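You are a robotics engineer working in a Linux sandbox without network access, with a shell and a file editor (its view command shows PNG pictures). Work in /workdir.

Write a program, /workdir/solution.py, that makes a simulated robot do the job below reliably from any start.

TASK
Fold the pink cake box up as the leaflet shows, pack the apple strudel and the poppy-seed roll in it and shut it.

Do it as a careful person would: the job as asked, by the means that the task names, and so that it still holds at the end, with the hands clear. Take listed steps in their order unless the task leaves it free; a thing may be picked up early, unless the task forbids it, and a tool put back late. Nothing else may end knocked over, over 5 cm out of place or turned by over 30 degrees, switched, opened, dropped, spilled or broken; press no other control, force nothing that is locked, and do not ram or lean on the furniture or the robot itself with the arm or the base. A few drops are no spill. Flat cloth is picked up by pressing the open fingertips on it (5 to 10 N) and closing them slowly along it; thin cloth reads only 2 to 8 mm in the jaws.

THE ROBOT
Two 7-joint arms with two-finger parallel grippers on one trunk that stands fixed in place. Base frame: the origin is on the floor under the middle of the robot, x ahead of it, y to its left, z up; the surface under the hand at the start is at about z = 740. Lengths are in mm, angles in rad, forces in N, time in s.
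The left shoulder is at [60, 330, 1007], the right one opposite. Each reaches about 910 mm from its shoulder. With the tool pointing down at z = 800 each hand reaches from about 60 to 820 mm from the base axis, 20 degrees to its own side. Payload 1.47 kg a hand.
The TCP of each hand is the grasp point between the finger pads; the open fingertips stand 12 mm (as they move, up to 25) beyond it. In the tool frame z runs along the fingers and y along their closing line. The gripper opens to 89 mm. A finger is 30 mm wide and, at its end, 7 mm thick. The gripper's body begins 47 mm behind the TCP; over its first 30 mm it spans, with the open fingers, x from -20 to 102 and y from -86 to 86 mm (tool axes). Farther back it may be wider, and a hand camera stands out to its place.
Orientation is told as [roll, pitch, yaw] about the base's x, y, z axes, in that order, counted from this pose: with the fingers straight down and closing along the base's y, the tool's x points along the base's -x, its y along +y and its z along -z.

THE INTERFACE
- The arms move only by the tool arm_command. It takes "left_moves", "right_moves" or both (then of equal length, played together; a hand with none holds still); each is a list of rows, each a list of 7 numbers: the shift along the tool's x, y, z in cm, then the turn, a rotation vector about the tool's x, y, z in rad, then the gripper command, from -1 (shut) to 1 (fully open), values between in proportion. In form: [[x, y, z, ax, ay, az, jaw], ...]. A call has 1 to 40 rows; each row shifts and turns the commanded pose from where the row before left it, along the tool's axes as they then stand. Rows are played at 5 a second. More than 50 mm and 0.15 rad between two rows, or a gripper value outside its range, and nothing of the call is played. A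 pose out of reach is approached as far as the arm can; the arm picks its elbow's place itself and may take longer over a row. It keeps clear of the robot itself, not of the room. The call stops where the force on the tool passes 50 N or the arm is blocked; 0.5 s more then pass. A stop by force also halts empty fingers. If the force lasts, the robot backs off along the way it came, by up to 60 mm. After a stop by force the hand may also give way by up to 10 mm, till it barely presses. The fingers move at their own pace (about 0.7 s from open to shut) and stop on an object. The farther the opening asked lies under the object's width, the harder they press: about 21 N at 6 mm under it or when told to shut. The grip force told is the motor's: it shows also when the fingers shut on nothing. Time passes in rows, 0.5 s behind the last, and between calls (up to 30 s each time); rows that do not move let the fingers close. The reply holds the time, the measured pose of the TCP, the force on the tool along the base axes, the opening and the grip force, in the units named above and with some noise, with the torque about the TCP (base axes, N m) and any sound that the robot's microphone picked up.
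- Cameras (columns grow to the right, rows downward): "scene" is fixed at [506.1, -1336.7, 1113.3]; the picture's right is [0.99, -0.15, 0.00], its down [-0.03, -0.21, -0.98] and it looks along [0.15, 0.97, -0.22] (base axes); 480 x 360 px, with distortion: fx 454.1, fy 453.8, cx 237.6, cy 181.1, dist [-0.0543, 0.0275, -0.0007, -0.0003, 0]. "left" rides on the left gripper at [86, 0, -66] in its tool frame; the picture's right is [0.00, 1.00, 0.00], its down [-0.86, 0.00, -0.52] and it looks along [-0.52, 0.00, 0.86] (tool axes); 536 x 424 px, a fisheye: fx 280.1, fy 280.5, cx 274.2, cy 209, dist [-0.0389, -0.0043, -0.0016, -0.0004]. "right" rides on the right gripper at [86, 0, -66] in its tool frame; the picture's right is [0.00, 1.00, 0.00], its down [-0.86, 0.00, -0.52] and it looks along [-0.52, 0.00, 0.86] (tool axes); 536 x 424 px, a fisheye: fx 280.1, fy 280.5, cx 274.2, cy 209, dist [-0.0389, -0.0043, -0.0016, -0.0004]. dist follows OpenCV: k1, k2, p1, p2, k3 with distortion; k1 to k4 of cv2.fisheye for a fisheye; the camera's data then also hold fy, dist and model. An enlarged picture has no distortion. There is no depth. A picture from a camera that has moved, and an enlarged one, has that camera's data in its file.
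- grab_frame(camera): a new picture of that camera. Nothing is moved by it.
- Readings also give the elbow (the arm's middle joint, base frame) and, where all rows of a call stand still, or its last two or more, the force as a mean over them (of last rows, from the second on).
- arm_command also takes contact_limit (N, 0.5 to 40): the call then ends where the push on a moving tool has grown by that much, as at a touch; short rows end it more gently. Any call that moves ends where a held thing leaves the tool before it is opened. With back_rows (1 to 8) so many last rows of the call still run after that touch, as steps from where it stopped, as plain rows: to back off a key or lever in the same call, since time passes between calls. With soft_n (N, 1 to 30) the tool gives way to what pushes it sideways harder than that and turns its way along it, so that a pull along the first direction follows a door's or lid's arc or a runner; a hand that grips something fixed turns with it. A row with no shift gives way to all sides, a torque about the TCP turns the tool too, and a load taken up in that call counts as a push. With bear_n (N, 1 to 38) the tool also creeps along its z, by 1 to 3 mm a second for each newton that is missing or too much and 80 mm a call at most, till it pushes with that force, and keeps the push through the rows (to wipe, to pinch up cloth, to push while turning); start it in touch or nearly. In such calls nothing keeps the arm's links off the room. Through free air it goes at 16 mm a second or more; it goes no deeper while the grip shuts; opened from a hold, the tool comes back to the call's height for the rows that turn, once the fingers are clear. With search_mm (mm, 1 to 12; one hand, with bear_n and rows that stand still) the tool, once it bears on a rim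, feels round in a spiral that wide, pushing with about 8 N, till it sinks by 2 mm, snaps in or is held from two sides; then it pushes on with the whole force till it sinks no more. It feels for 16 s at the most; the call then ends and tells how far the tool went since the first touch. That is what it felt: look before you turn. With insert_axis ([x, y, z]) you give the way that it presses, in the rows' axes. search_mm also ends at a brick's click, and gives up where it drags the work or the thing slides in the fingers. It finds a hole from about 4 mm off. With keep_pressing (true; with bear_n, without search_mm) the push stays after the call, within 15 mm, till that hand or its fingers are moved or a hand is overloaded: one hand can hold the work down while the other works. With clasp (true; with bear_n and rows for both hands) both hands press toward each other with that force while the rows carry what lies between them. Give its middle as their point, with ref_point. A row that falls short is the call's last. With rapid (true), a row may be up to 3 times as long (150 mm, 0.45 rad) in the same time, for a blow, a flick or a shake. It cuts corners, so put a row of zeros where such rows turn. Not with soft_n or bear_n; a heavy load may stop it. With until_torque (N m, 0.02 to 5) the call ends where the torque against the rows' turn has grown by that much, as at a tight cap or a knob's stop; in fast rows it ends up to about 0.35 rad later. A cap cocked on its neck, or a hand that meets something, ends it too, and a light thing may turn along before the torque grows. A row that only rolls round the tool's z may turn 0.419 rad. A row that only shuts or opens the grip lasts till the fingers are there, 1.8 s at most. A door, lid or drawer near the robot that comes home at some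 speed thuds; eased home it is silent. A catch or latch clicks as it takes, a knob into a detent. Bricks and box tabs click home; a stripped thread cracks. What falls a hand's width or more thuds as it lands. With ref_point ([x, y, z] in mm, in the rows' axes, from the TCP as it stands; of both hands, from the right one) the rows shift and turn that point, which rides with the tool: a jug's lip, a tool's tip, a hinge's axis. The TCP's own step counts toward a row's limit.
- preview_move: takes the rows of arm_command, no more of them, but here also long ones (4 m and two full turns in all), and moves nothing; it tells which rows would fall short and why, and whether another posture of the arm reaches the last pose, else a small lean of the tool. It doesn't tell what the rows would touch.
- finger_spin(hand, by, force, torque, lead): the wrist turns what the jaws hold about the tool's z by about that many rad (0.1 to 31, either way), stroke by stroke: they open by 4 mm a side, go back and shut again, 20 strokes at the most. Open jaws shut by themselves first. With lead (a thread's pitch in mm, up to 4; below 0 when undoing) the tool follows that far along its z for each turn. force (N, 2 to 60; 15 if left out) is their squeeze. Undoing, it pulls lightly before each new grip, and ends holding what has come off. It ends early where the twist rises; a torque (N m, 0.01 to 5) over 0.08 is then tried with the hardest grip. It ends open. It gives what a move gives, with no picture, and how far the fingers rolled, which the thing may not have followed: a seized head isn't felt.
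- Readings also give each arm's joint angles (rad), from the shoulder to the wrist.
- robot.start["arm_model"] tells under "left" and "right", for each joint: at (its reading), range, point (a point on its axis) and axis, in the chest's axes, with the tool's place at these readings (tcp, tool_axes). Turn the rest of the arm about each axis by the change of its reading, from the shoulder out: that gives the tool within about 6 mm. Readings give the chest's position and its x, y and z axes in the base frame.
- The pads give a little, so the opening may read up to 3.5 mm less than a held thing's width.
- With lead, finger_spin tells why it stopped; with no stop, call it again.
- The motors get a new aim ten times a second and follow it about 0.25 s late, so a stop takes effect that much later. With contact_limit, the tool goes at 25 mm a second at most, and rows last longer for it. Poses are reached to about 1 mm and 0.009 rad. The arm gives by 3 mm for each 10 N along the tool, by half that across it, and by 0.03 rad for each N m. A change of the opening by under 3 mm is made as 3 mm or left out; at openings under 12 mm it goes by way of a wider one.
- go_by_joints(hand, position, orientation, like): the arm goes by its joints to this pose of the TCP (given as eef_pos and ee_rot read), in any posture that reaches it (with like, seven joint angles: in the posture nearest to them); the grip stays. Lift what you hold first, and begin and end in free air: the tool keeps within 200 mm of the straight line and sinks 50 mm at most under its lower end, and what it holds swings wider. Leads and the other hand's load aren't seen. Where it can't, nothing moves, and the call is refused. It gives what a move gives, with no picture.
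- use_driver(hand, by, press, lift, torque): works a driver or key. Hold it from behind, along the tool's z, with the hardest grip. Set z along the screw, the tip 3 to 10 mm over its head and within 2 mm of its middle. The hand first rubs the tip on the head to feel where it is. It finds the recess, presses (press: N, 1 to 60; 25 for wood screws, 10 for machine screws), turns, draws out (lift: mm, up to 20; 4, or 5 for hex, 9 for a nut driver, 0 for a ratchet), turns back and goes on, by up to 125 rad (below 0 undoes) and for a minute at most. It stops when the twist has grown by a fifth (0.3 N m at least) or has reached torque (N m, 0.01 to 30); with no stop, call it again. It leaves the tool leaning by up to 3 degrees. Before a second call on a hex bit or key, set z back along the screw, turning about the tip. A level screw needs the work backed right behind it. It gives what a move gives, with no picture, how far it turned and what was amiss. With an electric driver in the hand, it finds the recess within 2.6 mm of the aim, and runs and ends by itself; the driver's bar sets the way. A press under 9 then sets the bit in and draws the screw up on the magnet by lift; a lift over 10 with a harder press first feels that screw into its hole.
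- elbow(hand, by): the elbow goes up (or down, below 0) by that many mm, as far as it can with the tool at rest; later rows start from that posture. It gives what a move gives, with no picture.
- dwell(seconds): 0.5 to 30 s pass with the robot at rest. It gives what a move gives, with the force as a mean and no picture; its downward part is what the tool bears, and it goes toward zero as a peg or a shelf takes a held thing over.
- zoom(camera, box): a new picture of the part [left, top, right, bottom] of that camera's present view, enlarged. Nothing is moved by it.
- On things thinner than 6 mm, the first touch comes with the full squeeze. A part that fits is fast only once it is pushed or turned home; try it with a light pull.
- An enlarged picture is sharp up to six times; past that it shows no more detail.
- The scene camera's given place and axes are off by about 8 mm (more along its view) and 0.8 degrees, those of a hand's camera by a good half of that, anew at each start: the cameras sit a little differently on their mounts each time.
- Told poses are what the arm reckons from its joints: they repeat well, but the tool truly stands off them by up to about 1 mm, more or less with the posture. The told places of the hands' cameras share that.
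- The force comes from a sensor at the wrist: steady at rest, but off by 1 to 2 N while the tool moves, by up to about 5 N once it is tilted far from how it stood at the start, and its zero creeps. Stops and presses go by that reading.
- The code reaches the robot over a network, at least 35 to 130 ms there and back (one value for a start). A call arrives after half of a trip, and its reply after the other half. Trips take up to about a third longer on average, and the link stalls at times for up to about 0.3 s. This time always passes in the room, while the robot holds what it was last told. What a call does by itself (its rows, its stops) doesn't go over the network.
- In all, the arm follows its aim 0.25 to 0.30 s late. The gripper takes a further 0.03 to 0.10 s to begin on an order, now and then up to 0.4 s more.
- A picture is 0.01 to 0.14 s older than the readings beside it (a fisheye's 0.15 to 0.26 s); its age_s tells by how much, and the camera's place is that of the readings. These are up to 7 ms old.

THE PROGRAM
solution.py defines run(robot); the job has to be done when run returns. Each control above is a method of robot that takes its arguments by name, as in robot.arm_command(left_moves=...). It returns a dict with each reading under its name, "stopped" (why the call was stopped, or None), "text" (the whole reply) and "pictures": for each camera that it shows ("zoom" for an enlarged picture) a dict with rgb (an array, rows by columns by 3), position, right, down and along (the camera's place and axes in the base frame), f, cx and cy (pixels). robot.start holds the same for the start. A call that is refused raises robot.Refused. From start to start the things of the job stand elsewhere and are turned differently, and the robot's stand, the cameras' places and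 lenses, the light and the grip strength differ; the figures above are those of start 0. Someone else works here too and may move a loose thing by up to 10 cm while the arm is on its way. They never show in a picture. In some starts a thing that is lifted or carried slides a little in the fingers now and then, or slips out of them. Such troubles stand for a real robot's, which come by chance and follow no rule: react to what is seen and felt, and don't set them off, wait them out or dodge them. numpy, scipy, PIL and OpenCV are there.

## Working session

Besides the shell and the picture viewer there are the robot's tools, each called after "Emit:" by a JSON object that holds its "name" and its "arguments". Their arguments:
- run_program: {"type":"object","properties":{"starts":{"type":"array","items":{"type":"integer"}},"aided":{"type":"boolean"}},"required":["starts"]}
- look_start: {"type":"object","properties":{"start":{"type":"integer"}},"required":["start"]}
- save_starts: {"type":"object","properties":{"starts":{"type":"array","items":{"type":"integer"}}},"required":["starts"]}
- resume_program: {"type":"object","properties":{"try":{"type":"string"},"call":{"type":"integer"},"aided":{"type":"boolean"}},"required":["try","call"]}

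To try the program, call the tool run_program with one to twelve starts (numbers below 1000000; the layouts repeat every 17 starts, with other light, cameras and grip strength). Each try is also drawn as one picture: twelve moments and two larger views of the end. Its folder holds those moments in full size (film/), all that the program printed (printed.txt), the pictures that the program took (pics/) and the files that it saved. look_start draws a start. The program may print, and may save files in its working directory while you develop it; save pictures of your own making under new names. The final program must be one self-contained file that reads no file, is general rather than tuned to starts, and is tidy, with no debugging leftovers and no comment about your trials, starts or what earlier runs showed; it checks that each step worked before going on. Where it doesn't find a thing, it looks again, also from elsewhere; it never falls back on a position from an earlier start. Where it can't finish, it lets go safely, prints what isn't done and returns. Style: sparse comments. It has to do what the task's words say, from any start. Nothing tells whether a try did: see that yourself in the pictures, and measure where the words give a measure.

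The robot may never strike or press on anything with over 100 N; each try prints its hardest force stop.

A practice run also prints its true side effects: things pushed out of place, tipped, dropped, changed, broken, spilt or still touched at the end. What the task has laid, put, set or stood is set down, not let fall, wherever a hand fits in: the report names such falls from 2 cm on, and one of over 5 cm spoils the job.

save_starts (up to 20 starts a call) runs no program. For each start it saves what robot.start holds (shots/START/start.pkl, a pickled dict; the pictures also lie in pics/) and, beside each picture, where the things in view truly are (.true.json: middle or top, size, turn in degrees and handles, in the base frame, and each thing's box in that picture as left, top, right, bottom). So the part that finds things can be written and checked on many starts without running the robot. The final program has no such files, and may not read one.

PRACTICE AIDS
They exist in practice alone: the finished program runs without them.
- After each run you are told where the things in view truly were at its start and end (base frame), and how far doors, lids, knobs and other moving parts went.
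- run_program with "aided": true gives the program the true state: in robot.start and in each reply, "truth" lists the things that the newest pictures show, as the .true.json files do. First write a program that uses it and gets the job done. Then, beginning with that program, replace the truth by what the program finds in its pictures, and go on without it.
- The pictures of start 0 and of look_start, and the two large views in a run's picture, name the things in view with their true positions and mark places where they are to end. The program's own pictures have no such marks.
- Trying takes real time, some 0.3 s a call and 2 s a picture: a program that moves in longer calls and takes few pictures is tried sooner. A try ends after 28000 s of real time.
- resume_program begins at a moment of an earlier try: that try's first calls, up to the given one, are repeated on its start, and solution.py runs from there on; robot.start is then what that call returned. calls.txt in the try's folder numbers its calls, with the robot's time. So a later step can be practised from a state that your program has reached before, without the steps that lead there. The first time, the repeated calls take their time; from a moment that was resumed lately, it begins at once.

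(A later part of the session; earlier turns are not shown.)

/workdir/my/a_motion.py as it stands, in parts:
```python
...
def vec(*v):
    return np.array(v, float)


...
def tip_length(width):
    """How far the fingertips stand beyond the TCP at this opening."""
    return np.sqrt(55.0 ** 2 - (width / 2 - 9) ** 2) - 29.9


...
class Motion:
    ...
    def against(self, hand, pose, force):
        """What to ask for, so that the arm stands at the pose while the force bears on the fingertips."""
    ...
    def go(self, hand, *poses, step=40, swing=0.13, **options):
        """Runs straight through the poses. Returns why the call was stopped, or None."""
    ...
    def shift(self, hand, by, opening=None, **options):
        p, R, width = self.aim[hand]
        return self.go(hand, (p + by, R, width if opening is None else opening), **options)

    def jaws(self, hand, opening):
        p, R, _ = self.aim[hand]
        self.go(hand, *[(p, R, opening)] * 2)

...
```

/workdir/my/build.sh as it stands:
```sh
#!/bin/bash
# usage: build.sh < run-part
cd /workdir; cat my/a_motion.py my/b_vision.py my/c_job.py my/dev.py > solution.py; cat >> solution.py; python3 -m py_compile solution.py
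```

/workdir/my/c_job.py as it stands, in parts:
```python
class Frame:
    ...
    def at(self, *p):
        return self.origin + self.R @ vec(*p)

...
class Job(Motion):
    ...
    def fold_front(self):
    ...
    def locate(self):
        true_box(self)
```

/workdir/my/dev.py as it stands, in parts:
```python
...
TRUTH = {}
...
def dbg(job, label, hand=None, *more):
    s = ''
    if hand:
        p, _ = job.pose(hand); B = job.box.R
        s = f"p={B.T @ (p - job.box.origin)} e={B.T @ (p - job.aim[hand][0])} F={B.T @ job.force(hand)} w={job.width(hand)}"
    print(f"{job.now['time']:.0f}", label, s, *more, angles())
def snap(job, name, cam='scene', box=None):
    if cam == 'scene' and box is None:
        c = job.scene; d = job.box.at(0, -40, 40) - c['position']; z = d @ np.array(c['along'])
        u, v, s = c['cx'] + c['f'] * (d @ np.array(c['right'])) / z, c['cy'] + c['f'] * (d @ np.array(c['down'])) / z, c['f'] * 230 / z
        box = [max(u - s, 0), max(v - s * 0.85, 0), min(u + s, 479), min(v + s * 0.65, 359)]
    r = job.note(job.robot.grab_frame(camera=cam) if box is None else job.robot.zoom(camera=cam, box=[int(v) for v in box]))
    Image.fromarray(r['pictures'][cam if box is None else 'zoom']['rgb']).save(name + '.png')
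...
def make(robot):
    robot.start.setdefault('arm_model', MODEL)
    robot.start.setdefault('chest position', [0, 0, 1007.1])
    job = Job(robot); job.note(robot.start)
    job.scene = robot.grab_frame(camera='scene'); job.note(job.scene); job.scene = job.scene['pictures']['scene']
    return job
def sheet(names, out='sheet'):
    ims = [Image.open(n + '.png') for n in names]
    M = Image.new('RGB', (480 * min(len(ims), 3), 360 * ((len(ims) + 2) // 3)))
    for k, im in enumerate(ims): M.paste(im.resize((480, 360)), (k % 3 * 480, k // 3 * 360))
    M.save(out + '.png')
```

```bash
cd /workdir; cat my/c_job.py; cat my/dev.py
```

```text
class Frame:
    """The box's frame: origin under the middle of its floor, y toward the front wall."""

    def __init__(self, origin, yaw):
        self.origin, self.yaw, self.R = origin, yaw, turn(Z, yaw)

    def at(self, *p):
        return self.origin + self.R @ vec(*p)

    def way(self, x, y):
        return self.R @ vec(x, y, 0)


class Crease:
    """A crease that lies on the counter, with the panel that is to be folded about it."""

    def __init__(self, point, inward, length):
        self.point, self.inward, self.length = point + 1.5 * Z, inward, length
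        self.along = np.cross(inward, Z)

    def outward(self, angle):
        return sin(angle) * Z - cos(angle) * self.inward

    def onward(self, angle):
        return cos(angle) * Z + sin(angle) * self.inward

    def face(self, angle, radius):
        """A point of the panel's outer face when it is folded up by the angle."""
        return self.point + radius * self.outward(angle) - 1.5 * self.onward(angle)


def raised(pose, by):
    return pose[0] + by * Z, pose[1], pose[2]


class Job(Motion):
    def bear(self, hand, force):
        """Corrects the aim of a hand that is in touch until it feels the force."""
        for _ in range(3):
            missing = force - self.force(hand)
            if np.linalg.norm(missing) < 3:
                return True
            self.go(hand, *[self.against(hand, self.aim[hand], missing)] * 2)
        return np.linalg.norm(force - self.force(hand)) < 6

    def hold(self, hand, spot, newtons, brace=0 * Z):
        """Presses the card on the counter with shut fingers, leaning away from the other hand."""
        point = self.box.at(*spot, 3)
        if hand == 'left':
            way, lean = self.lean_needed(hand, point, 650)
            R = leaning(upright(-way), way, max(lean, 25))
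        else:
            way = self.box.way(0, -1)
            R = leaning(upright(way), way, 20)
        self.held = pose = point - tip_corner(R, -Z), R, 0
        self.travel(hand, raised(pose, 100))
        force = newtons * Z + brace
        self.go(hand, raised(pose, 6), pose, *[self.against(hand, pose, force * k) for k in (0.3, 0.6, 1, 1)])
        ok = self.bear(hand, force)
        dbg(self, 'hold', hand, ok)

    def let_go(self, hand):
        self.go(hand, self.held, raised(self.held, 10), raised(self.held, 100))

    def drag(self, spot, target):
        """Presses the shut fingers lightly on a spot of the blank and slides that spot to the target."""
        start = self.box.at(*spot, 3)
        way, lean = max((self.lean_needed('right', p) for p in (start, target)), key=lambda v: v[1])
        R = leaning(upright(-way), way, max(lean, 5))
        at = partial(self.tip_at, 'right', R, tip_corner(R, -Z))
        run = (target - start) * vec(1, 1, 0)
        self.travel('right', at(start + 90 * Z))
        path = [at(start + 6 * Z), at(start), at(start, 7 * Z)]
        path += [at(start + run * s, 7 * Z - 3 * unit(run)) for s in np.linspace(0, 1, 2 + int(np.linalg.norm(run) / 20))]
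        self.go('right', *path, path[-1])
        dbg(self, 'dragged', 'right')
        self.go('right', at(start + run), at(start + run + 90 * Z))

    def place_blank(self, goal):
        """Walks the blank to the goal, one end at a time."""
        for _ in range(8):
            self.locate()
            side = 1 if self.box.yaw < goal.yaw else -1
            spots = (-117 * side, 120), (106 * side, -245)
            ways = [goal.at(*s, 0) - self.box.at(*s, 0) for s in spots]
            if max(np.linalg.norm(w) for w in ways) < 22:
                return
            spot, way = max(zip(spots, ways), key=lambda v: np.linalg.norm(v[1]))
            self.drag(spot, self.box.at(*spot, 0) + way)

    def tip_at(self, hand, R, corner, point, force=0 * Z):
        return self.against(hand, (point - corner, R, 0), force)

    def pry_up(self, hand, crease, R, push, moment):
        """Lifts a flat panel by the friction of the shut fingers on its edge, and lets it spring back."""
        corner, length = tip_corner(R, crease.inward - 2 * Z), crease.length
        at = partial(self.tip_at, hand, R, corner)

        def pry(a, share=1.0):
            force = share * (push * crease.outward(a) - min(a / 12, 1) * moment / length * crease.onward(a))
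            return at(crease.face(a, length - share * push / 5) + moved, force)

        start, edge, moved = crease.face(0, length + 7), crease.face(0, length), 0 * Z
        self.go(hand, at(start + 110 * Z), at(start + 5 * Z), at(start, 1.5 * Z), at(edge, 2.5 * Z - 1.5 * crease.inward),
                at(edge, 2.5 * Z - 0.5 * push * crease.inward), pry(0), pry(0))
        for _ in range(4):
            missing = push + self.force(hand) @ crease.inward
            if abs(missing) < 0.13 * push:
                break
            moved = moved + 0.7 * missing * crease.inward
            self.go(hand, pry(0), pry(0))
        self.go(hand, *[pry(a) for a in (4, 8, 12, 17, 23, 30, 38, 46, 54, 62)])
        p, tool = self.pose(hand)
        reached = p + tool @ R.T @ corner - crease.point
        slid = reached @ crease.inward + np.sqrt((length - push / 8) ** 2 - reached[2] ** 2)
        dbg(self, 'pried', hand, round(slid, 1))
        self.go(hand, pry(52, 0.7), pry(40, 0.4), pry(28, 0), at(crease.face(25, length + 10) + slid * crease.inward))
        return slid * crease.inward

    def fold_over(self, hand, crease, R, angle, slide=0 * Z):
        """Takes a panel from behind and folds it far over, so that it springs back to about upright."""
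        at, length = partial(self.tip_at, hand, R, tip_corner(R, crease.inward - 2 * Z)), crease.length
        moved = slide + self.pry_up(hand, crease, R, 15, 255)
        path = [at(crease.face(25, length + 10) + moved - 12 * Z)]
        for a in np.linspace(25, angle, 12):
            point = crease.face(a, length) + 7 * R[:, 2] if a < 95 else crease.face(a, length - 7)
            way = crease.inward if a < 95 else crease.onward(a)
            path.append(at(point + moved, -np.interp(a, (25, 60, 138, 150), (0, 5, 5, 18)) * way))
        self.go(hand, *path)
        self.wait(5)
        dbg(self, 'over', hand)
        self.go(hand, *[at(crease.face(a, length - 7) + moved) for a in (130, 105)], at(crease.face(75, length + 15) + moved),
                at(crease.face(75, length + 15) + moved + 45 * Z))
        dbg(self, 'folded')

    def fold_side(self, side):
        self.locate()
        inward = self.box.way(-side, 0)
        R = leaning(leaning(upright(self.box.way(0, -1)), self.box.way(0, -1), 15), inward, 5 if side < 0 else 12)
        self.travel('right', (self.box.at(150 * side, -40, 140), R, 0))
        self.hold('left', (-30 * side, 45), 25, 7 * inward)
        self.locate()
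        self.fold_over('right', Crease(self.box.at(91.5 * side, 15, 0), inward, 48), R, 156, self.box.way(0, -65))

    def fold_ear(self, hand, side, end, angle=160):
        """Sweeps the shut fingers round the ear's upright crease."""
        hinge = vec(96 * side, 93.3 * end, 22)
        way, lean = self.lean_needed(hand, self.box.at(135 * side, 130 * end, 0))
        R = leaning(upright(self.box.way(1, 0) if hand == 'left' else self.box.way(0, -1)), way, lean)
        path = []
        for a in np.linspace(-65, angle, 15):
            along, normal = self.box.way(-side * sin(a), end * cos(a)), self.box.way(-side * cos(a), -end * sin(a))
            half = 1.5 + 14 * (abs(sin(a)) + abs(cos(a))) if a < 90 else 1.5 + tip_corner(R, normal) @ normal - tip_length(0) * R[:, 2] @ normal
            path.append((self.box.at(*hinge) + 36 * along - half * normal - tip_length(0) * R[:, 2], R, 0))
        if np.allclose(R, self.aim[hand][1], atol=0.5):
            self.go(hand, raised(self.aim[hand], 0), raised(path[0], 80))
        else:
            self.travel(hand, raised(path[0], 80))
        self.go(hand, *path, path[-1], step=30)
        dbg(self, 'ear', hand)
        self.go(hand, *path[-2:7:-2], raised(path[8], 80), step=30)
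        dbg(self, 'ear done')

    def fold_front(self):
        inward, back = self.box.way(0, -1), self.box.way(-1, 0)
        level = leaning(upright(-back), back, self.lean_along('left', self.box.at(0, 55, 0), back))
        R = leaning(level, inward, 5)
        self.travel('left', (self.box.at(0, 205, 140), R, 0))
        moved = self.pry_up('left', Crease(self.box.at(0, 144.5, 0), inward, 52), R, 12, 175)
        wall = Crease(self.box.at(0, 96.5, 0) + moved, inward, 48)

        def raising(a, bend, force):
            """The finger behind the inner wall's end while the front wall stands at a."""
            top = wall.point + 48 * wall.outward(a) + 7 * wall.outward(a + 0.84 * bend) - 1.5 * wall.onward(a + bend)
            R = leaning(level, inward, np.interp(a, (30, 80), (-20, 0)))
            down = wall.outward(np.maximum(a + bend, 70))
            return self.tip_at('left', R, tip_corner(R, inward - 2 * Z), top + 45 * wall.outward(a + bend) - 10 * down,
                               -force * wall.onward(a + bend))

        first = raising(0, 25, 0)
        self.go('left', (first[0] - 6 * inward, *first[1:]), first, raising(0, 42, 1), *[raising(a, 57, 2.3) for a in range(8, 90, 10)])
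        dbg(self, 'front up', 'left'); snap(self, 'f1')
        top = self.box.at(0, 93, 51) + moved

        def straddle(a, outer=None, radius=36):
            """The inner finger's end on the inner wall, which has gone over by a; the outer pad at outer."""
            point = top + radius * (cos(a) * Z + sin(a) * inward)
            pad = point - np.interp(a, (85, 95), (7, 0)) * inward
            opening = 0 if outer is None else (pad - self.box.at(0, outer, 0) - moved) @ inward
            pose = pad - opening / 2 * inward - level @ vec(-15, 0, tip_length(opening)), level, opening
            return self.against('left', pose, -4 * (cos(a) * inward - sin(a) * Z))

        self.go('left', *[straddle(a) for a in (60, 72)])
        dbg(self, 'top over', 'left'); snap(self, 'f2')
        self.go('left', *[straddle(72, y) for y in (75, 86, 97, 108, 108)])
        dbg(self, 'open', 'left')
        for group in (((85, 108), (98, 106), (110, 101)), ((122, 98), (135, 98), (148, 98)), ((160, 98), (168, 98))):
            self.go('left', *[straddle(a, y) for a, y in group], step=5)
            dbg(self, 'down', 'left')
        snap(self, 'f3')
        pinch = self.box.at(0, 93, 13) + moved - level @ vec(-15, 0, tip_length(10))
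        self.go('left', *[(pinch, level, 3)] * 4)
        dbg(self, 'pinched', 'left')
        self.jaws('left', 30)
        self.shift('left', 90 * Z)
        dbg(self, 'front done'); snap(self, 'f4')

    def locate(self):
        true_box(self)


# ---- development only ----
from PIL import Image
np.set_printoptions(precision=1, suppress=True, linewidth=200)
MODEL = {'left': {'at': [0.67108, -0.30072, -0.26512, 2.22599, -0.08343, 1.20794, -2.69461], 'range': [[-3.05433, 3.05433], [-2.02458, 2.05949], [-3.05433, 3.05433], [-0.05236, 3.15905], [-3.05433, 3.05433], [-1.65806, 3.10669], [-3.05433, 3.05433]], 'point': [[60.0, 330.0, 0.0], [60.0, 330.0, 0.0], [-8.0, 384.0, 279.9], [38.5, 364.6, 294.9], [354.7, 220.2, 245.4], [354.7, 220.2, 245.4], [423.3, 187.4, 148.3]], 'axis': [[0.0, 0.0, -1.0], [0.6218, 0.7832, 0.0], [0.2319, -0.1841, -0.9551], [0.4041, 0.9114, -0.0776], [-0.843, 0.404, 0.3553], [0.4323, 0.9017, 0.0004], [0.0002, -0.0005, 1.0]], 'slides': [False, False, False, False, False, False, False], 'tcp': [423.2, 187.5, -1.5], 'tool_axes': [[-1.0, 0.0, 0.0002], [0.0, 1.0, 0.0005], [-0.0002, 0.0005, -1.0]]}, 'right': {'at': [1.39155, -0.5681, -0.7957, 2.07939, -0.39567, 1.48772, -2.42793], 'range': [[-3.05433, 3.05433], [-2.02458, 2.05949], [-3.05433, 3.05433], [-0.05236, 3.15905], [-3.05433, 3.05433], [-1.65806, 3.10669], [-3.05433, 3.05433]], 'point': [[60.0, -330.0, 0.0], [60.0, -330.0, 0.0], [31.9, -485.1, 247.0], [74.3, -461.3, 266.7], [356.0, -256.2, 310.1], [356.0, -256.2, 310.1], [413.5, -206.3, 213.2]], 'axis': [[0.0, 0.0, 1.0], [-0.984, 0.1783, 0.0], [-0.0959, -0.5294, 0.8429], [-0.5813, 0.7172, 0.3843], [0.7525, 0.6535, -0.0816], [-0.6557, 0.755, 0.0002], [0.001, 0.0011, -1.0]], 'slides': [False, False, False, False, False, False, False], 'tcp': [413.7,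 -206.1, 63.4], 'tool_axes': [[-1.0, -0.0015, -0.001], [-0.0015, 1.0, 0.0011], [0.001, 0.0011, -1.0]]}}
TRUTH = {}
_note = Motion.note
def _dev_note(self, reply):
    for t in reply.get('truth') or []:
        TRUTH[t['name'].replace('pink cake box ', '')] = t
    extra = [l for l in reply.get('text', '').split('\n') if 'approached' in l or 'clear of' in l]
    if extra: print('  !', extra[0][:230], [np.round(reply[h + '_joint angles'], 2).tolist() for h in HANDS if extra[0].startswith(h)])
    if reply.get('stopped'): print('  STOP', str(reply['stopped'])[:200])
    for l in reply.get('text', '').split('\n'):
        if any(w in l for w in ('sound', 'click', 'heard', 'thud', 'crack')): print('  SOUND', l[:150])
    return _note(self, reply)
Motion.note = _dev_note
def angles():
    b = TRUTH.get('pink cake box')
    if not b: return ''
    if not hasattr(angles, 'last'): angles.last = {}
    new = {n: round(t['now']) for n, t in TRUTH.items() if 'now' in t}
    changed = [n for n in new if abs(new[n] - angles.last.get(n, 0)) > 1]
    angles.last.update({n: new[n] for n in changed})
    short = lambda n: n.replace('right', 'R').replace('left', 'L').replace('front', 'f').replace('back', 'b').replace(' ', '')
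    return ' '.join(f"{short(n)}={t['now']:.0f}" for n, t in TRUTH.items() if n in changed) + f" |{b['centre'][0]:.0f} {b['centre'][1]:.0f} {(b['yaw'] + 360) % 360 - 180:.0f}" + (f" z={b['centre'][2]} tilt={b['tilt']}" if b['tilt'] or b['centre'][2] > 742 else '')
def dbg(job, label, hand=None, *more):
    s = ''
    if hand:
        p, _ = job.pose(hand); B = job.box.R
        s = f"p={B.T @ (p - job.box.origin)} e={B.T @ (p - job.aim[hand][0])} F={B.T @ job.force(hand)} w={job.width(hand)}"
    print(f"{job.now['time']:.0f}", label, s, *more, angles())
def snap(job, name, cam='scene', box=None):
    if cam == 'scene' and box is None:
        c = job.scene; d = job.box.at(0, -40, 40) - c['position']; z = d @ np.array(c['along'])
        u, v, s = c['cx'] + c['f'] * (d @ np.array(c['right'])) / z, c['cy'] + c['f'] * (d @ np.array(c['down'])) / z, c['f'] * 230 / z
        box = [max(u - s, 0), max(v - s * 0.85, 0), min(u + s, 479), min(v + s * 0.65, 359)]
    r = job.note(job.robot.grab_frame(camera=cam) if box is None else job.robot.zoom(camera=cam, box=[int(v) for v in box]))
    Image.fromarray(r['pictures'][cam if box is None else 'zoom']['rgb']).save(name + '.png')
def true_box(job):
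    b = TRUTH['pink cake box']
    job.box = Frame(vec(*b['centre'][:2], 740), (b['yaw'] + 360) % 360 - 180)
def make(robot):
    robot.start.setdefault('arm_model', MODEL)
    robot.start.setdefault('chest position', [0, 0, 1007.1])
    job = Job(robot); job.note(robot.start)
    job.scene = robot.grab_frame(camera='scene'); job.note(job.scene); job.scene = job.scene['pictures']['scene']
    return job
def sheet(names, out='sheet'):
    ims = [Image.open(n + '.png') for n in names]
    M = Image.new('RGB', (480 * min(len(ims), 3), 360 * ((len(ims) + 2) // 3)))
    for k, im in enumerate(ims): M.paste(im.resize((480, 360)), (k % 3 * 480, k // 3 * 360))
    M.save(out + '.png')
```

```bash
cd /workdir; cat runs/035_start8/printed.txt | cut -c1-220; tail -40 runs/035_start8/calls.txt | cut -c1-160
```

```text
10 dragged p=[-318.9   43.4   25.4] e=[2.3 1.5 3.3] F=[4.1 0.9 7.6] w=0.0  |609 -357 -34
17 dragged p=[-276.7   79.8   25.3] e=[1.8 1.3 2.9] F=[3.4 0.6 5.9] w=0.0  |567 -324 -26
24 dragged p=[ 154.4 -129.7   28.2] e=[1.7 0.5 4.9] F=[-0.4 -3.7  8.4] w=0.0  |593 -271 -18
32 dragged p=[-200.1   77.8   27.7] e=[5.  2.  5.2] F=[3.6 0.9 8.7] w=0.0  |541 -266 -8
39 dragged p=[ 140.9 -223.1   28. ] e=[0.7 0.2 4.6] F=[-3.1 -2.5  9.1] w=0.0  |546 -257 -5
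45 dragged p=[-129.9  112.8   28.4] e=[5.  2.7 5.5] F=[3.1 1.9 8.7] w=0.0  |535 -259 -3
57 hold p=[32.6 42.1 30.7] e=[12.2 -4.2 28.4] F=[ 6.2  1.  24.6] w=0.0 True  |535 -260 -3
63 pried p=[-115.8   22.4   67.7] e=[-3.7 -0.   1.5] F=[-11.5  -2.2  10.2] w=0.0 5.7 Rside=60 |537 -260 -2
73 over p=[-52.8 -41.3  44.5] e=[0.3 0.6 3.5] F=[-2.8  2.4  9. ] w=0.0 Rbear=-69 Rside=158 Rfear=-69 |537 -261 -2
75 folded  Rbear=-36 Rside=91 Rfear=-36 |537 -261 -2
85 hold p=[-26.6  41.6  30.7] e=[-0.1 -9.3 22.8] F=[-8.   1.3 25.4] w=0.0 True  |536 -260 -2
90 pried p=[113.9  23.   67.8] e=[ 8.4 -2.3 11.6] F=[11.7 -1.3 10.6] w=0.0 4.5 Lside=60 |536 -260 -2
101 over p=[ 51.5 -41.3  42.7] e=[ 8.9 -0.9 10.7] F=[ 7.  -0.4 12.7] w=0.0 Lfear=-76 Lside=160 Lbear=-76 |536 -260 -2
103 folded  Lfear=-41 Lside=92 Lbear=-41 |536 -260 -2
109 ear p=[ 71.6 -63.3  46.3] e=[ 0.3  0.6 -0.1] F=[-0.8  0.1  0.1] w=0.0 Lside=83 Lbear=165 |536 -260 -2
111 ear done  Lbear=85 |536 -260 -2
119 ear p=[-70.3 -64.7  46.1] e=[ 1.  -0.7 -0.3] F=[ 0.5 -0.3  0.7] w=0.0 Rbear=165 Rside=82 |537 -260 -2
121 ear done  Rbear=88 |537 -260 -2
130 hold p=[  0.2 -54.6  30.3] e=[ 7.2 -1.2 14.4] F=[ 0.4  0.6 24.9] w=0.0 True  |536 -259 -2
136 ear p=[60.5 69.8 45. ] e=[-0.5 -0.2  0. ] F=[-0.7  0.4  0.3] w=0.0 Lfear=161 |536 -259 -2
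139 ear done  Lfear=83 |536 -259 -2
145 ear p=[-65.8  65.6  45.8] e=[ 1.   0.  -0.6] F=[0.4 0.2 0.4] w=0.0 Rside=85 Rfear=161 |536 -259 -2
147 ear done  Rfear=83 |536 -259 -2
154 pried p=[  5.7 173.   70.5] e=[3.5 5.4 2.6] F=[0.8 8.4 7. ] w=0.0 6.0 walltop=36 innerwall=24 |536 -262 -2
159 front up p=[  4.7  65.3 102.8] e=[-0.8 -0.2  0.5] F=[-0.5  2.2  2.3] w=0.0 Rfear=94 fwall=91 walltop=38 innerwall=18 Lfear=94 |536 -262 -2
160 top over p=[ 4.8 58.  89.3] e=[-0.4 -1.6  2.6] F=[-0.5  1.5  3.9] w=0.0 Rfear=97 walltop=55 innerwall=21 Lfear=97 |536 -262 -2
162 open p=[ 3.7 77.4 88.8] e=[-1.7 -3.4  2.7] F=[-0.1 -0.9  3.5] w=42.4 walltop=58 |536 -262 -2
164 down p=[ 4.4 73.9 67.5] e=[-1.8 -2.1  5.3] F=[-3.1  3.   7.3] w=43.2 Rside=88 Rfear=95 walltop=80 innerwall=28 Lfear=95 Lside=88 |536 -262 -2
166 down p=[ 7.  82.3 52.8] e=[ 0.3 -0.8  6.7] F=[-1.5  4.7  9.7] w=25.7 Rside=90 Rfear=92 walltop=98 innerwall=47 Lfear=92 Lside=90 |536 -262 -2
167 down p=[ 6.7 85.7 50.1] e=[-0.4 -3.4  7.6] F=[-1.9  2.4 10.5] w=20.5 Rfear=90 innerwall=61 Lfear=90 |536 -262 -2
168 pinched p=[ 6.8 85.8 50.1] e=[ 0.8 -1.2  8.6] F=[-2.6  5.4 12.4] w=20.0 walltop=96 |536 -262 -2
172 front done  Rfear=88 fwall=51 walltop=53 innerwall=34 Lfear=88 |536 -261 -2
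40 90.3 s arm_command
41 92.5 s arm_command
42 95.9 s arm_command
43 101.4 s dwell
44 103.0 s arm_command
45 104.5 s arm_command
46 108.7 s arm_command
47 111.3 s arm_command
48 114.1 s arm_command
49 119.0 s arm_command
50 120.8 s arm_command
51 122.6 s arm_command
52 124.3 s arm_command
53 126.4 s go_by_joints
54 128.6 s arm_command
55 129.6 s arm_command
56 132.1 s go_by_joints
57 136.3 s arm_command
58 138.8 s arm_command
59 140.8 s arm_command
60 145.0 s arm_command
61 146.9 s arm_command
62 147.0 s zoom
63 149.0 s go_by_joints
64 151.4 s arm_command
65 154.0 s arm_command
66 155.5 s arm_command
67 159.1 s arm_command
68 159.2 s zoom
69 160.2 s arm_command
70 160.3 s zoom
71 161.9 s arm_command
72 163.7 s arm_command
73 165.5 s arm_command
74 166.7 s arm_command
75 166.7 s zoom
76 168.2 s arm_command
77 170.7 s arm_command
78 171.9 s arm_command
79 171.9 s zoom
```

View /workdir/runs/035_start8/sheet.png

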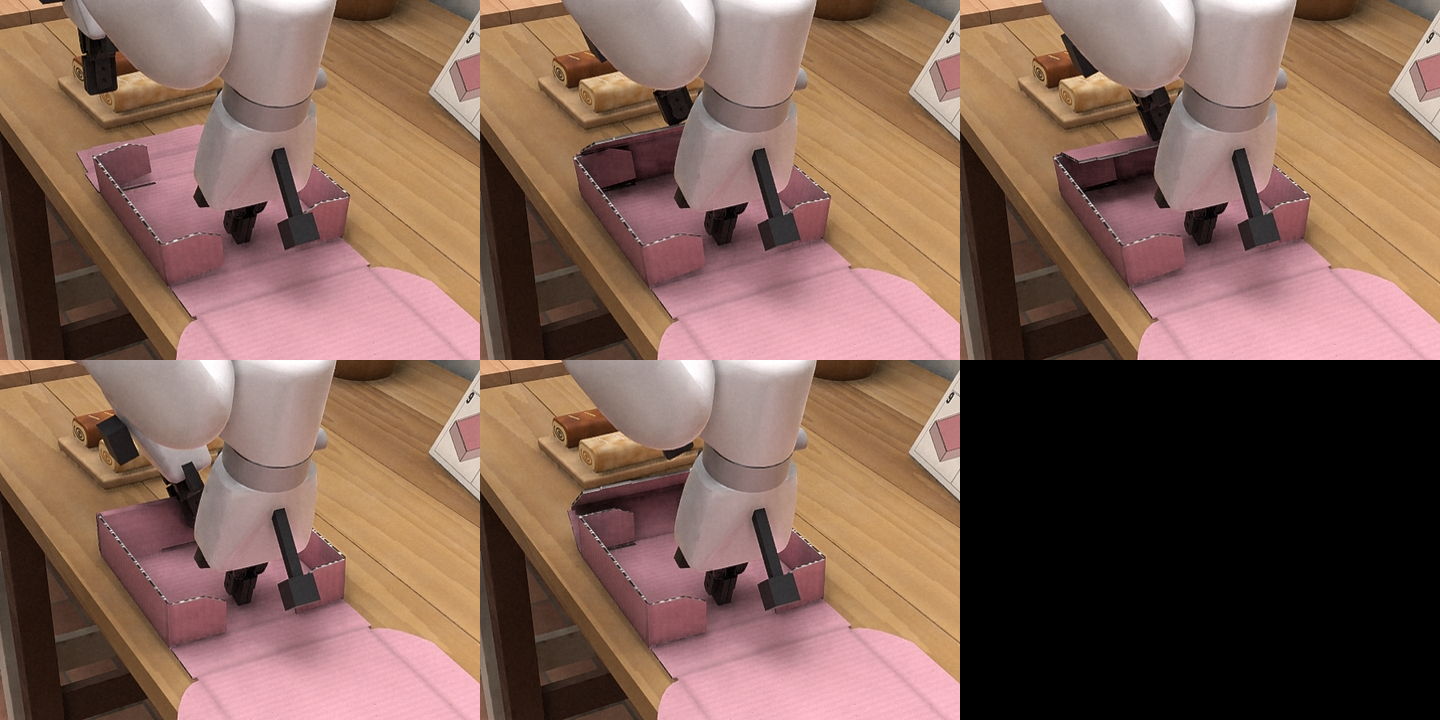

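```bash
cd /workdir; python3 - <<'EOF'
s=open('my/c_job.py').read()
a=s.index("        top = self.box.at(0, 93, 51) + moved")
b=s.index("    def locate(self):")
s=s[:a]+'''        moved = moved * 0.5

        def straddle(inner, height, outer=None, force=0 * Z):
            """The inner finger's end and the outer pad at these places across the front wall."""
            opening = 0 if outer is None else outer - inner
            tip = self.box.at(0, inner + opening / 2, height) + moved
            return self.against('left', (tip - level @ vec(-15, 0, tip_length(opening)), level, opening), force)

        self.go('left', straddle(68, 69, force=2 * Z - 2 * inward), straddle(64, 62, force=4 * Z))
        dbg(self, 'top over', 'left')
        self.go('left', *[straddle(64, 62, y, 4 * Z) for y in (75, 86, 97, 108, 108)])
        dbg(self, 'open', 'left')
        for group in (((60, 52, 108), (59, 42, 106), (60, 33, 103)), ((65, 25, 101), (72, 22, 99)), ((80, 22, 99), (87, 23, 99))):
            self.go('left', *[straddle(*p, 3 * Z) for p in group], step=5)
            dbg(self, 'down', 'left')
        snap(self, 'f3')
        self.go('left', *[straddle(92, 23, 94)] * 4)
        dbg(self, 'pinched', 'left')
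        self.jaws('left', 30)
        self.shift('left', 90 * Z)
        dbg(self, 'front done'); snap(self, 'f4')

'''+s[b:]
s=s.replace("; snap(self, 'f1')","")
open('my/c_job.py','w').write(s)
EOF
my/build.sh <<'EOF'
def run(robot):
    job=make(robot); job.locate()
    job.fold_front()
    sheet(['f3','f4'])
EOF
```

```text
(no output)
```

Emit:
{"name": "resume_program", "arguments": {"try": "035_start8", "call": 62, "aided": true}}

```text
start 8: the program ran to its end; ended at 171 s after 16 calls; force stops 0; side effects: cake box is still touched; picture: runs/036_start8/film.png
truly, at the start (base frame, mm): pink cake box middle [637.0, -379.0, 741.0], turned 139.0 degrees; apple strudel middle [598.0, 17.0, 769.0], turned 93.0 degrees; pink cake box inside top [636.0, -380.0, 743.0], turned 139.0 degrees; poppy-seed roll middle [594.0, 101.0, 769.0], turned 93.0 degrees; cooling board middle [596.0, 59.0, 747.0], turned 93.0 degrees; pink cake box right back ear middle [471.0, -394.0, 741.0], turned to 0.0 degrees (shut 90.0, open 0.0); pink cake box right side middle [550.0, -303.0, 741.0], turned to 0.0 degrees (shut 90.0, open 0.0); pink cake box right lid wing middle [401.0, -491.0, 741.0], turned to 0.0 degrees (shut 90.0, open 0.0); pink cake box back wall middle [558.0, -470.0, 741.0], turned to -0.0 degrees (shut 90.0, open 0.0); pink cake box right front ear middle [630.0, -210.0, 741.0], turned to -0.0 degrees (shut 90.0, open 0.0); pink cake box lid middle [483.0, -558.0, 741.0], turned to 0.0 degrees (shut 90.0, open 0.0); pink cake box front wall middle [716.0, -287.0, 741.0], turned to -0.0 degrees (shut 90.0, open 0.0)
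truly, at the end (base frame, mm): pink cake box middle [536.0, -261.0, 741.0], turned 178.0 degrees; apple strudel middle [598.0, 17.0, 769.0], turned 93.0 degrees; pink cake box inside top [536.0, -263.0, 743.0], turned 178.0 degrees; poppy-seed roll middle [594.0, 101.0, 769.0], turned 93.0 degrees; pink cake box back wall middle [532.0, -382.0, 742.0], turned to 0.3 degrees (shut 90.0, open 0.0); pink cake box right back ear middle [469.0, -354.0, 765.0], turned to 87.5 degrees (shut 90.0, open 0.0); pink cake box left back ear middle [597.0, -359.0, 765.0], turned to 84.7 degrees (shut 90.0, open 0.0); pink cake box inner wall middle [539.0, -154.0, 801.0], turned to 32.4 degrees (shut 90.0, open 0.0); pink cake box wall top middle [539.0, -135.0, 782.0], turned to 54.2 degrees (shut 90.0, open 0.0); pink cake box right side middle [444.0, -258.0, 766.0], turned to 90.4 degrees (shut 90.0, open 0.0); pink cake box left side middle [627.0, -264.0, 766.0], turned to 90.4 degrees (shut 90.0, open 0.0); pink cake box front wall middle [539.0, -149.0, 760.0], turned to 50.9 degrees (shut 90.0, open 0.0); pink cake box left front ear middle [600.0, -169.0, 765.0], turned to 87.6 degrees (shut 90.0, open 0.0); pink cake box right front ear middle [476.0, -165.0, 765.0], turned to 87.6 degrees (shut 90.0, open 0.0); pink cake box lid middle [529.0, -497.0, 742.0], turned to -0.3 degrees (shut 90.0, open 0.0); pink cake box right lid wing middle [423.0, -497.0, 742.0], turned to 0.0 degrees (shut 90.0, open 0.0)
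truly, parts that move: pink cake box right back ear turns from 90 (shut) to 0 (open) degrees: 0 at the start, -68.8 to 164.9 on the way, 87.5 at the end; pink cake box right side turns from 90 (shut) to 0 (open) degrees: 0 at the start, -0.3 to 157.8 on the way, 90.4 at the end; pink cake box right lid wing turns from 90 (shut) to 0 (open) degrees: 0 at the start, 0 to 0 on the way, 0 at the end; pink cake box back wall turns from 90 (shut) to 0 (open) degrees: -0 at the start, -0.1 to 0.3 on the way, 0.3 at the end; pink cake box right front ear turns from 90 (shut) to 0 (open) degrees: -0 at the start, -68.8 to 161.1 on the way, 87.6 at the end; pink cake box lid turns from 90 (shut) to 0 (open) degrees: 0 at the start, -0.3 to 0.1 on the way, -0.3 at the end; pink cake box front wall turns from 90 (shut) to 0 (open) degrees: -0 at the start, -0 to 90.8 on the way, 50.9 at the end; pink cake box wall top turns from 90 (shut) to 0 (open) degrees: -0 at the start, -0 to 98.2 on the way, 54.2 at the end
154 pried p=[  5.1 172.8  71. ] e=[2.9 5.1 3.1] F=[1.3 7.8 6.1] w=0.0 5.5 Rbear=88 Lbear=85 Rfear=83 Rside=84 Lside=83 walltop=38 innerwall=22 Lfear=83 |536 -261 -2
159 front up p=[  4.4  65.9 102.8] e=[-1.2 -0.1  0.5] F=[0.5 1.6 2.8] w=0.0 Rfear=94 fwall=91 innerwall=16 Lfear=94 |536 -261 -2
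160 top over p=[ 4.4 59.9 89.3] e=[-1.2 -2.2  3.2] F=[-0.4 -0.5  4.3] w=0.0 Rfear=96 walltop=57 innerwall=20 Lfear=96 |536 -261 -2
162 open p=[ 4.5 81.8 88.5] e=[-1.3 -2.3  3.2] F=[ 0.6 -0.8  4. ] w=44.0 Rfear=94 fwall=89 walltop=61 innerwall=18 Lfear=94 |536 -261 -2
164 down p=[ 4.6 77.9 60.5] e=[-1.4 -1.5  3.1] F=[0.6 0.1 4.1] w=42.4 Rside=90 Lside=90 walltop=97 innerwall=21 |536 -261 -2
165 down p=[ 5.  81.5 53.9] e=[-0.6 -1.9  6.3] F=[-0.7  1.6  8.2] w=27.5 Rfear=92 fwall=91 innerwall=42 Lfear=92 |536 -261 -2
166 down p=[ 4.6 87.  51.9] e=[-0.9 -3.9  3.1] F=[ 2.4 -4.   2. ] w=19.2 Rfear=90 fwall=89 innerwall=62 Lfear=90 |536 -261 -2
168 pinched p=[ 4.5 87.2 51.9] e=[-1.7 -3.   0.8] F=[ 2.1 -2.9  0.5] w=18.9  |536 -261 -2
171 front done  Rfear=88 fwall=51 walltop=54 innerwall=32 Lfear=88 |536 -261 -2
```

```bash
cd /workdir; python3 - <<'EOF'
s=open('my/c_job.py').read()
a=s.index("        for group in (((60, 52, 108)")
b=s.index("        dbg(self, 'pinched', 'left')")
s=s[:a]+'''        for group in (((60, 52, 108), (59, 42, 106), (60, 33, 103)), ((63, 24, 101), (65, 16, 100), (67, 8, 100))):
            self.go('left', *[straddle(*p, 3 * Z) for p in group], step=5)
            dbg(self, 'down', 'left')
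        snap(self, 'f2', 'left')
        self.go('left', *[straddle(y, 7, 99) for y in (71, 75, 79, 83, 87)])
        dbg(self, 'down', 'left')
        self.go('left', *[straddle(93, 7, 93)] * 4)
        snap(self, 'f3', 'left')
'''+s[b:]
open('my/c_job.py','w').write(s)
EOF
my/build.sh <<'EOF'
def run(robot):
    job=make(robot); job.locate()
    job.fold_front()
    sheet(['f2','f3','f4'])
EOF
```

```text
(no output)
```

Emit:
{"name": "resume_program", "arguments": {"try": "035_start8", "call": 62, "aided": true}}

```text
start 8: the program ran to its end; ended at 173 s after 17 calls; force stops 0; side effects: cake box is still touched; picture: runs/037_start8/film.png
truly, at the start (base frame, mm): pink cake box middle [637.0, -379.0, 741.0], turned 139.0 degrees; apple strudel middle [598.0, 17.0, 769.0], turned 93.0 degrees; pink cake box inside top [636.0, -380.0, 743.0], turned 139.0 degrees; poppy-seed roll middle [594.0, 101.0, 769.0], turned 93.0 degrees; cooling board middle [596.0, 59.0, 747.0], turned 93.0 degrees; pink cake box right back ear middle [471.0, -394.0, 741.0], turned to 0.0 degrees (shut 90.0, open 0.0); pink cake box right side middle [550.0, -303.0, 741.0], turned to 0.0 degrees (shut 90.0, open 0.0); pink cake box right lid wing middle [401.0, -491.0, 741.0], turned to 0.0 degrees (shut 90.0, open 0.0); pink cake box back wall middle [558.0, -470.0, 741.0], turned to -0.0 degrees (shut 90.0, open 0.0); pink cake box right front ear middle [630.0, -210.0, 741.0], turned to -0.0 degrees (shut 90.0, open 0.0); pink cake box lid middle [483.0, -558.0, 741.0], turned to 0.0 degrees (shut 90.0, open 0.0); pink cake box front wall middle [716.0, -287.0, 741.0], turned to -0.0 degrees (shut 90.0, open 0.0)
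truly, at the end (base frame, mm): pink cake box middle [536.0, -261.0, 741.0], turned 178.0 degrees; apple strudel middle [598.0, 17.0, 769.0], turned 93.0 degrees; pink cake box inside top [536.0, -263.0, 743.0], turned 178.0 degrees; poppy-seed roll middle [594.0, 101.0, 769.0], turned 93.0 degrees; pink cake box back wall middle [532.0, -382.0, 742.0], turned to 0.3 degrees (shut 90.0, open 0.0); pink cake box wall top middle [539.0, -168.0, 790.0], turned to 77.0 degrees (shut 90.0, open 0.0); pink cake box right back ear middle [469.0, -354.0, 765.0], turned to 87.5 degrees (shut 90.0, open 0.0); pink cake box left back ear middle [597.0, -359.0, 765.0], turned to 84.7 degrees (shut 90.0, open 0.0); pink cake box inner wall middle [538.0, -172.0, 767.0], turned to 101.9 degrees (shut 90.0, open 0.0); pink cake box front wall middle [539.0, -165.0, 766.0], turned to 89.6 degrees (shut 90.0, open 0.0); pink cake box right side middle [445.0, -259.0, 766.0], turned to 90.5 degrees (shut 90.0, open 0.0); pink cake box left side middle [627.0, -264.0, 766.0], turned to 90.5 degrees (shut 90.0, open 0.0); pink cake box left front ear middle [601.0, -170.0, 765.0], turned to 89.6 degrees (shut 90.0, open 0.0); pink cake box right front ear middle [477.0, -166.0, 765.0], turned to 89.6 degrees (shut 90.0, open 0.0); pink cake box lid middle [529.0, -497.0, 742.0], turned to -0.3 degrees (shut 90.0, open 0.0); pink cake box right lid wing middle [423.0, -498.0, 742.0], turned to 0.0 degrees (shut 90.0, open 0.0)
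truly, parts that move: pink cake box right back ear turns from 90 (shut) to 0 (open) degrees: 0 at the start, 0 to 87.6 on the way, 87.5 at the end; pink cake box right side turns from 90 (shut) to 0 (open) degrees: 0 at the start, 0 to 90.5 on the way, 90.5 at the end; pink cake box right lid wing turns from 90 (shut) to 0 (open) degrees: 0 at the start, 0 to 0 on the way, 0 at the end; pink cake box back wall turns from 90 (shut) to 0 (open) degrees: -0 at the start, -0 to 0.3 on the way, 0.3 at the end; pink cake box right front ear turns from 90 (shut) to 0 (open) degrees: -0 at the start, -0 to 96.4 on the way, 89.6 at the end; pink cake box lid turns from 90 (shut) to 0 (open) degrees: 0 at the start, -0.3 to 0 on the way, -0.3 at the end; pink cake box front wall turns from 90 (shut) to 0 (open) degrees: -0 at the start, -0.1 to 91 on the way, 89.6 at the end; pink cake box left back ear turns from 90 (shut) to 0 (open) degrees: 84.7 at the start, 84.7 to 84.7 on the way, 84.7 at the end
154 pried p=[  5.7 172.8  70.7] e=[3.5 5.2 2.8] F=[0.1 8.2 6.8] w=0.0 5.9 Rbear=88 Lbear=85 Rfear=83 Rside=84 Lside=83 walltop=36 innerwall=24 Lfear=83 |536 -261 -2
159 front up p=[  4.7  66.1 101.9] e=[-0.9  0.5 -0.4] F=[-0.9  3.2  2. ] w=0.0 Rfear=94 fwall=91 innerwall=18 Lfear=94 |536 -262 -2
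160 top over p=[ 5.  59.  89.4] e=[-0.6 -2.9  3.3] F=[ 0.1 -0.2  4.4] w=0.0 Rfear=96 walltop=55 innerwall=22 Lfear=96 |536 -262 -2
162 open p=[ 4.9 81.2 87.9] e=[-1.  -2.7  2.6] F=[ 0.8 -0.9  3.8] w=44.3 fwall=89 walltop=60 innerwall=20 |536 -261 -2
164 down p=[ 4.7 75.9 59.4] e=[-1.3 -3.3  2. ] F=[-0.   0.3  3.9] w=42.9 Rfear=94 Rside=90 Lside=90 fwall=91 walltop=92 innerwall=27 Lfear=94 |536 -261 -2
166 down p=[ 5.1 79.5 35.3] e=[-0.5 -1.7  2. ] F=[0.2 0.4 3.7] w=32.4 Rfear=92 walltop=98 innerwall=52 Lfear=92 |536 -261 -2
168 down p=[ 4.5 87.3 35.6] e=[-1.6 -2.7  0.1] F=[-1.9 -2.3  0.6] w=18.1 Rfear=90 fwall=89 walltop=77 innerwall=92 Lfear=90 |536 -261 -2
169 pinched p=[ 5.  91.1 35.6] e=[-1.2  1.1  0.7] F=[-2.7  2.1  3.9] w=9.7 walltop=72 innerwall=109 |536 -261 -2
173 front done  walltop=77 innerwall=102 |536 -261 -2
```

```bash
cd /workdir; cat runs/037_start8/calls.txt | tail -18; ls runs/037_start8 runs/037_start8/pics; grep -i -c sound runs/037_start8/printed.txt
```

```text
62 147.0 s zoom
63 147.0 s grab_frame
64 149.0 s go_by_joints
65 151.4 s arm_command
66 154.0 s arm_command
67 155.4 s arm_command
68 159.0 s arm_command
69 159.9 s arm_command
70 161.5 s arm_command
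71 163.8 s arm_command
72 166.2 s arm_command
73 166.2 s grab_frame
74 167.9 s arm_command
75 169.3 s arm_command
76 169.4 s grab_frame
77 171.9 s arm_command
78 173.2 s arm_command
79 173.3 s zoom
runs/037_start8:
calls.txt
f2.png
f3.png
f4.png
film
film.png
pics
printed.txt
sheet.png
solution.py

runs/037_start8/pics:
084_zoom.json
084_zoom.png
085_scene.json
085_scene.png
097_left.json
097_left.png
100_left.json
100_left.png
104_zoom.json
104_zoom.png
0
```

View /workdir/runs/037_start8/sheet.png

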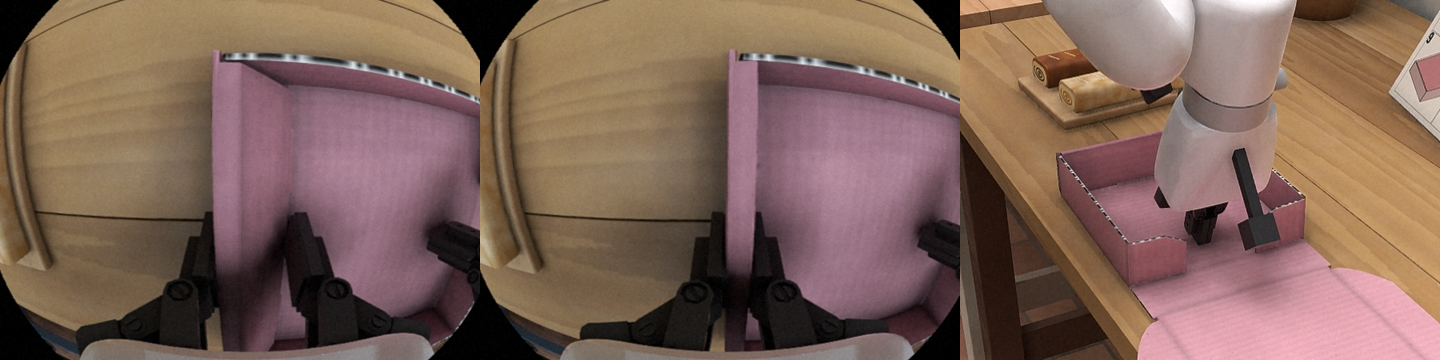

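```bash
cd /workdir; python3 - <<'EOF'
s=open('my/c_job.py').read()
a=s.index("        snap(self, 'f2', 'left')")
b=s.index("        self.jaws('left', 30)")
s=s[:a]+'''        self.go('left', *[straddle(y, 8, 99) for y in (71, 75, 79, 83, 87)])
        dbg(self, 'down', 'left')
        self.go('left', *[straddle(93, 8, 93)] * 4)
        dbg(self, 'pinched', 'left'); print(self.now['text'][:600], list(self.now))
        for f in (12, 22, 32):
            self.go('left', *[straddle(93, 5, 93, f * Z)] * 2)
            dbg(self, 'press', 'left')
        self.go('left', *[straddle(89, 6, 101, 10 * Z)] * 2)
        dbg(self, 'eased', 'left')
'''+s[b:]
open('my/c_job.py','w').write(s)
EOF
my/build.sh <<'EOF'
def run(robot):
    job=make(robot); job.locate()
    job.fold_front()
    print(TRUTH['inner wall'], TRUTH['wall top'], TRUTH['pink cake box'])
EOF
```

```text
(no output)
```

Emit:
{"name": "resume_program", "arguments": {"try": "035_start8", "call": 62, "aided": true}}

```text
start 8: the program ran to its end; ended at 176 s after 19 calls; force stops 0; side effects: cake box is still touched; picture: runs/038_start8/film.png
truly, at the start (base frame, mm): pink cake box middle [637.0, -379.0, 741.0], turned 139.0 degrees; apple strudel middle [598.0, 17.0, 769.0], turned 93.0 degrees; pink cake box inside top [636.0, -380.0, 743.0], turned 139.0 degrees; poppy-seed roll middle [594.0, 101.0, 769.0], turned 93.0 degrees; cooling board middle [596.0, 59.0, 747.0], turned 93.0 degrees; pink cake box right back ear middle [471.0, -394.0, 741.0], turned to 0.0 degrees (shut 90.0, open 0.0); pink cake box right side middle [550.0, -303.0, 741.0], turned to 0.0 degrees (shut 90.0, open 0.0); pink cake box right lid wing middle [401.0, -491.0, 741.0], turned to 0.0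 degrees (shut 90.0, open 0.0); pink cake box back wall middle [558.0, -470.0, 741.0], turned to -0.0 degrees (shut 90.0, open 0.0); pink cake box right front ear middle [630.0, -210.0, 741.0], turned to -0.0 degrees (shut 90.0, open 0.0); pink cake box lid middle [483.0, -558.0, 741.0], turned to 0.0 degrees (shut 90.0, open 0.0); pink cake box front wall middle [716.0, -287.0, 741.0], turned to -0.0 degrees (shut 90.0, open 0.0)
truly, at the end (base frame, mm): pink cake box middle [536.0, -261.0, 741.0], turned 178.0 degrees; apple strudel middle [598.0, 17.0, 769.0], turned 93.0 degrees; pink cake box inside top [536.0, -262.0, 743.0], turned 178.0 degrees; poppy-seed roll middle [594.0, 101.0, 769.0], turned 93.0 degrees; pink cake box wall top middle [540.0, -167.0, 790.0], turned to 80.4 degrees (shut 90.0, open 0.0); pink cake box back wall middle [532.0, -381.0, 742.0], turned to 0.3 degrees (shut 90.0, open 0.0); pink cake box right back ear middle [469.0, -353.0, 765.0], turned to 87.5 degrees (shut 90.0, open 0.0); pink cake box left back ear middle [598.0, -359.0, 765.0], turned to 84.7 degrees (shut 90.0, open 0.0); pink cake box inner wall middle [540.0, -171.0, 767.0], turned to 98.6 degrees (shut 90.0, open 0.0); pink cake box front wall middle [540.0, -164.0, 766.0], turned to 89.5 degrees (shut 90.0, open 0.0); pink cake box right side middle [445.0, -258.0, 766.0], turned to 90.4 degrees (shut 90.0, open 0.0); pink cake box left side middle [628.0, -264.0, 766.0], turned to 90.4 degrees (shut 90.0, open 0.0); pink cake box left front ear middle [602.0, -170.0, 765.0], turned to 89.6 degrees (shut 90.0, open 0.0); pink cake box right front ear middle [478.0, -165.0, 765.0], turned to 89.6 degrees (shut 90.0, open 0.0); pink cake box lid middle [528.0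, -497.0, 742.0], turned to -0.3 degrees (shut 90.0, open 0.0); pink cake box right lid wing middle [422.0, -496.0, 742.0], turned to 0.0 degrees (shut 90.0, open 0.0)
truly, parts that move: pink cake box right back ear turns from 90 (shut) to 0 (open) degrees: 0 at the start, 0 to 87.6 on the way, 87.5 at the end; pink cake box right side turns from 90 (shut) to 0 (open) degrees: 0 at the start, 0 to 90.4 on the way, 90.4 at the end; pink cake box right lid wing turns from 90 (shut) to 0 (open) degrees: 0 at the start, 0 to 0 on the way, 0 at the end; pink cake box back wall turns from 90 (shut) to 0 (open) degrees: -0 at the start, -0 to 0.4 on the way, 0.3 at the end; pink cake box right front ear turns from 90 (shut) to 0 (open) degrees: -0 at the start, -0 to 94.6 on the way, 89.6 at the end; pink cake box lid turns from 90 (shut) to 0 (open) degrees: 0 at the start, -0.3 to 0 on the way, -0.3 at the end; pink cake box front wall turns from 90 (shut) to 0 (open) degrees: -0 at the start, -0.1 to 90.8 on the way, 89.5 at the end; pink cake box left back ear turns from 90 (shut) to 0 (open) degrees: 84.7 at the start, 84.7 to 84.7 on the way, 84.7 at the end
9 Lside=89 fwall=91 walltop=88 innerwall=32 |536 -261 -2
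166 down p=[ 4.3 80.  32.6] e=[-1.3 -1.3 -0.7] F=[ 0.8 -2.8  0.2] w=34.3 Rfear=91 walltop=97 innerwall=52 Lfear=91 |536 -261 -2
168 down p=[ 4.2 88.3 33.8] e=[-1.8 -1.7 -2.7] F=[ 0.3 -4.8 -0.1] w=16.5 fwall=89 walltop=74 innerwall=97 |536 -261 -2
169 pinched p=[ 4.9 91.5 33.4] e=[-1.3  1.5 -2.5] F=[-2.1  2.3  0.1] w=9.2 walltop=71 innerwall=109 |536 -261 -2
time: 169.2
left_eef_pos: [544.1, -167.7, 773.4]
left_ee_rot: [-0.004, 0.33, 3.105]
left_ft_force: [-2.0, 2.4, 0.1]
left_mean force: [-2.15, 2.0, 0.04]
left_wrist_torque: [-0.04, 0.32, -0.06]
left_gripper_width: 9.2
left_finger_force: 21.2
left_joint angles: [0.885, 0.86, -0.045, 1.415, -0.337, 0.668, 1.068]
left_elbow: [224.0, 132.9, 1158.0]
right_eef_pos: [534.3, -315.0, 770.3]
right_ee_rot: [0.003, -0.335, 1.54]
right_ft_force: [0.1, -1.7, 24.5]
right_mean force: [0.03, -1.75, 24.46]
right_wrist_torque: [-0.17, -0.02, -0.03]
right_gripper_width: 0.0
right_finger_force: 22.3
right_joint angl ['stopped', 'text', 'time', 'left_eef_pos', 'left_ee_rot', 'left_ft_force', 'left_mean force', 'left_wrist_torque', 'left_gripper_width', 'left_finger_force', 'left_joint angles', 'left_elbow', 'right_eef_pos', 'right_ee_rot', 'right_ft_force', 'right_mean force', 'right_wrist_torque', 'right_gripper_width', 'right_finger_force', 'right_joint angles', 'right_elbow', "left joints allow a turn about the tool's z of", 'chest position', 'chest axes', 'truth', 'pictures']
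170 press p=[ 5.  91.5 33.3] e=[ 1.  -1.5 11.4] F=[-6.4  5.3 14. ] w=9.2  |536 -261 -2
171 press p=[ 5.1 91.3 32.5] e=[ 3.  -4.3 19.7] F=[-6.4  6.  22.9] w=9.2 walltop=77 innerwall=104 |536 -261 -2
  SOUND heard: click, click
172 press p=[ 5.5 91.3 31.1] e=[ 5.4 -6.7 27.3] F=[-5.7  5.3 30.3] w=9.2 walltop=80 innerwall=100 |536 -261 -2
173 eased p=[ 5.2 92.6 31.1] e=[ 1.  -1.9  5.7] F=[-0.7  0.3  5. ] w=12.4  |537 -261 -2
176 front done   |536 -261 -2
{'name': 'pink cake box inner wall', 'centre': [540.0, -171.0, 767.0], 'handles': [[540.0, -172.0, 751.0]], 'moves': 'turns', 'axis': [1.0, -0.04, 0.0], 'pivot': [540.0, -171.0, 791.0], 'now': 98.6, 'shut_open': [90.0, 0.0]} {'name': 'pink cake box wall top', 'centre': [540.0, -167.0, 790.0], 'moves': 'turns', 'axis': [1.0, -0.04, 0.0], 'pivot': [540.0, -164.0, 789.0], 'now': 80.4, 'shut_open': [90.0, 0.0]} {'name': 'pink cake box', 'centre': [536.0, -261.0, 741.0], 'size': [183.0, 193.0, 3.0], 'yaw': 178.0, 'tilt': 0, 'foot_top_z': [740.0, 743.0]}
```

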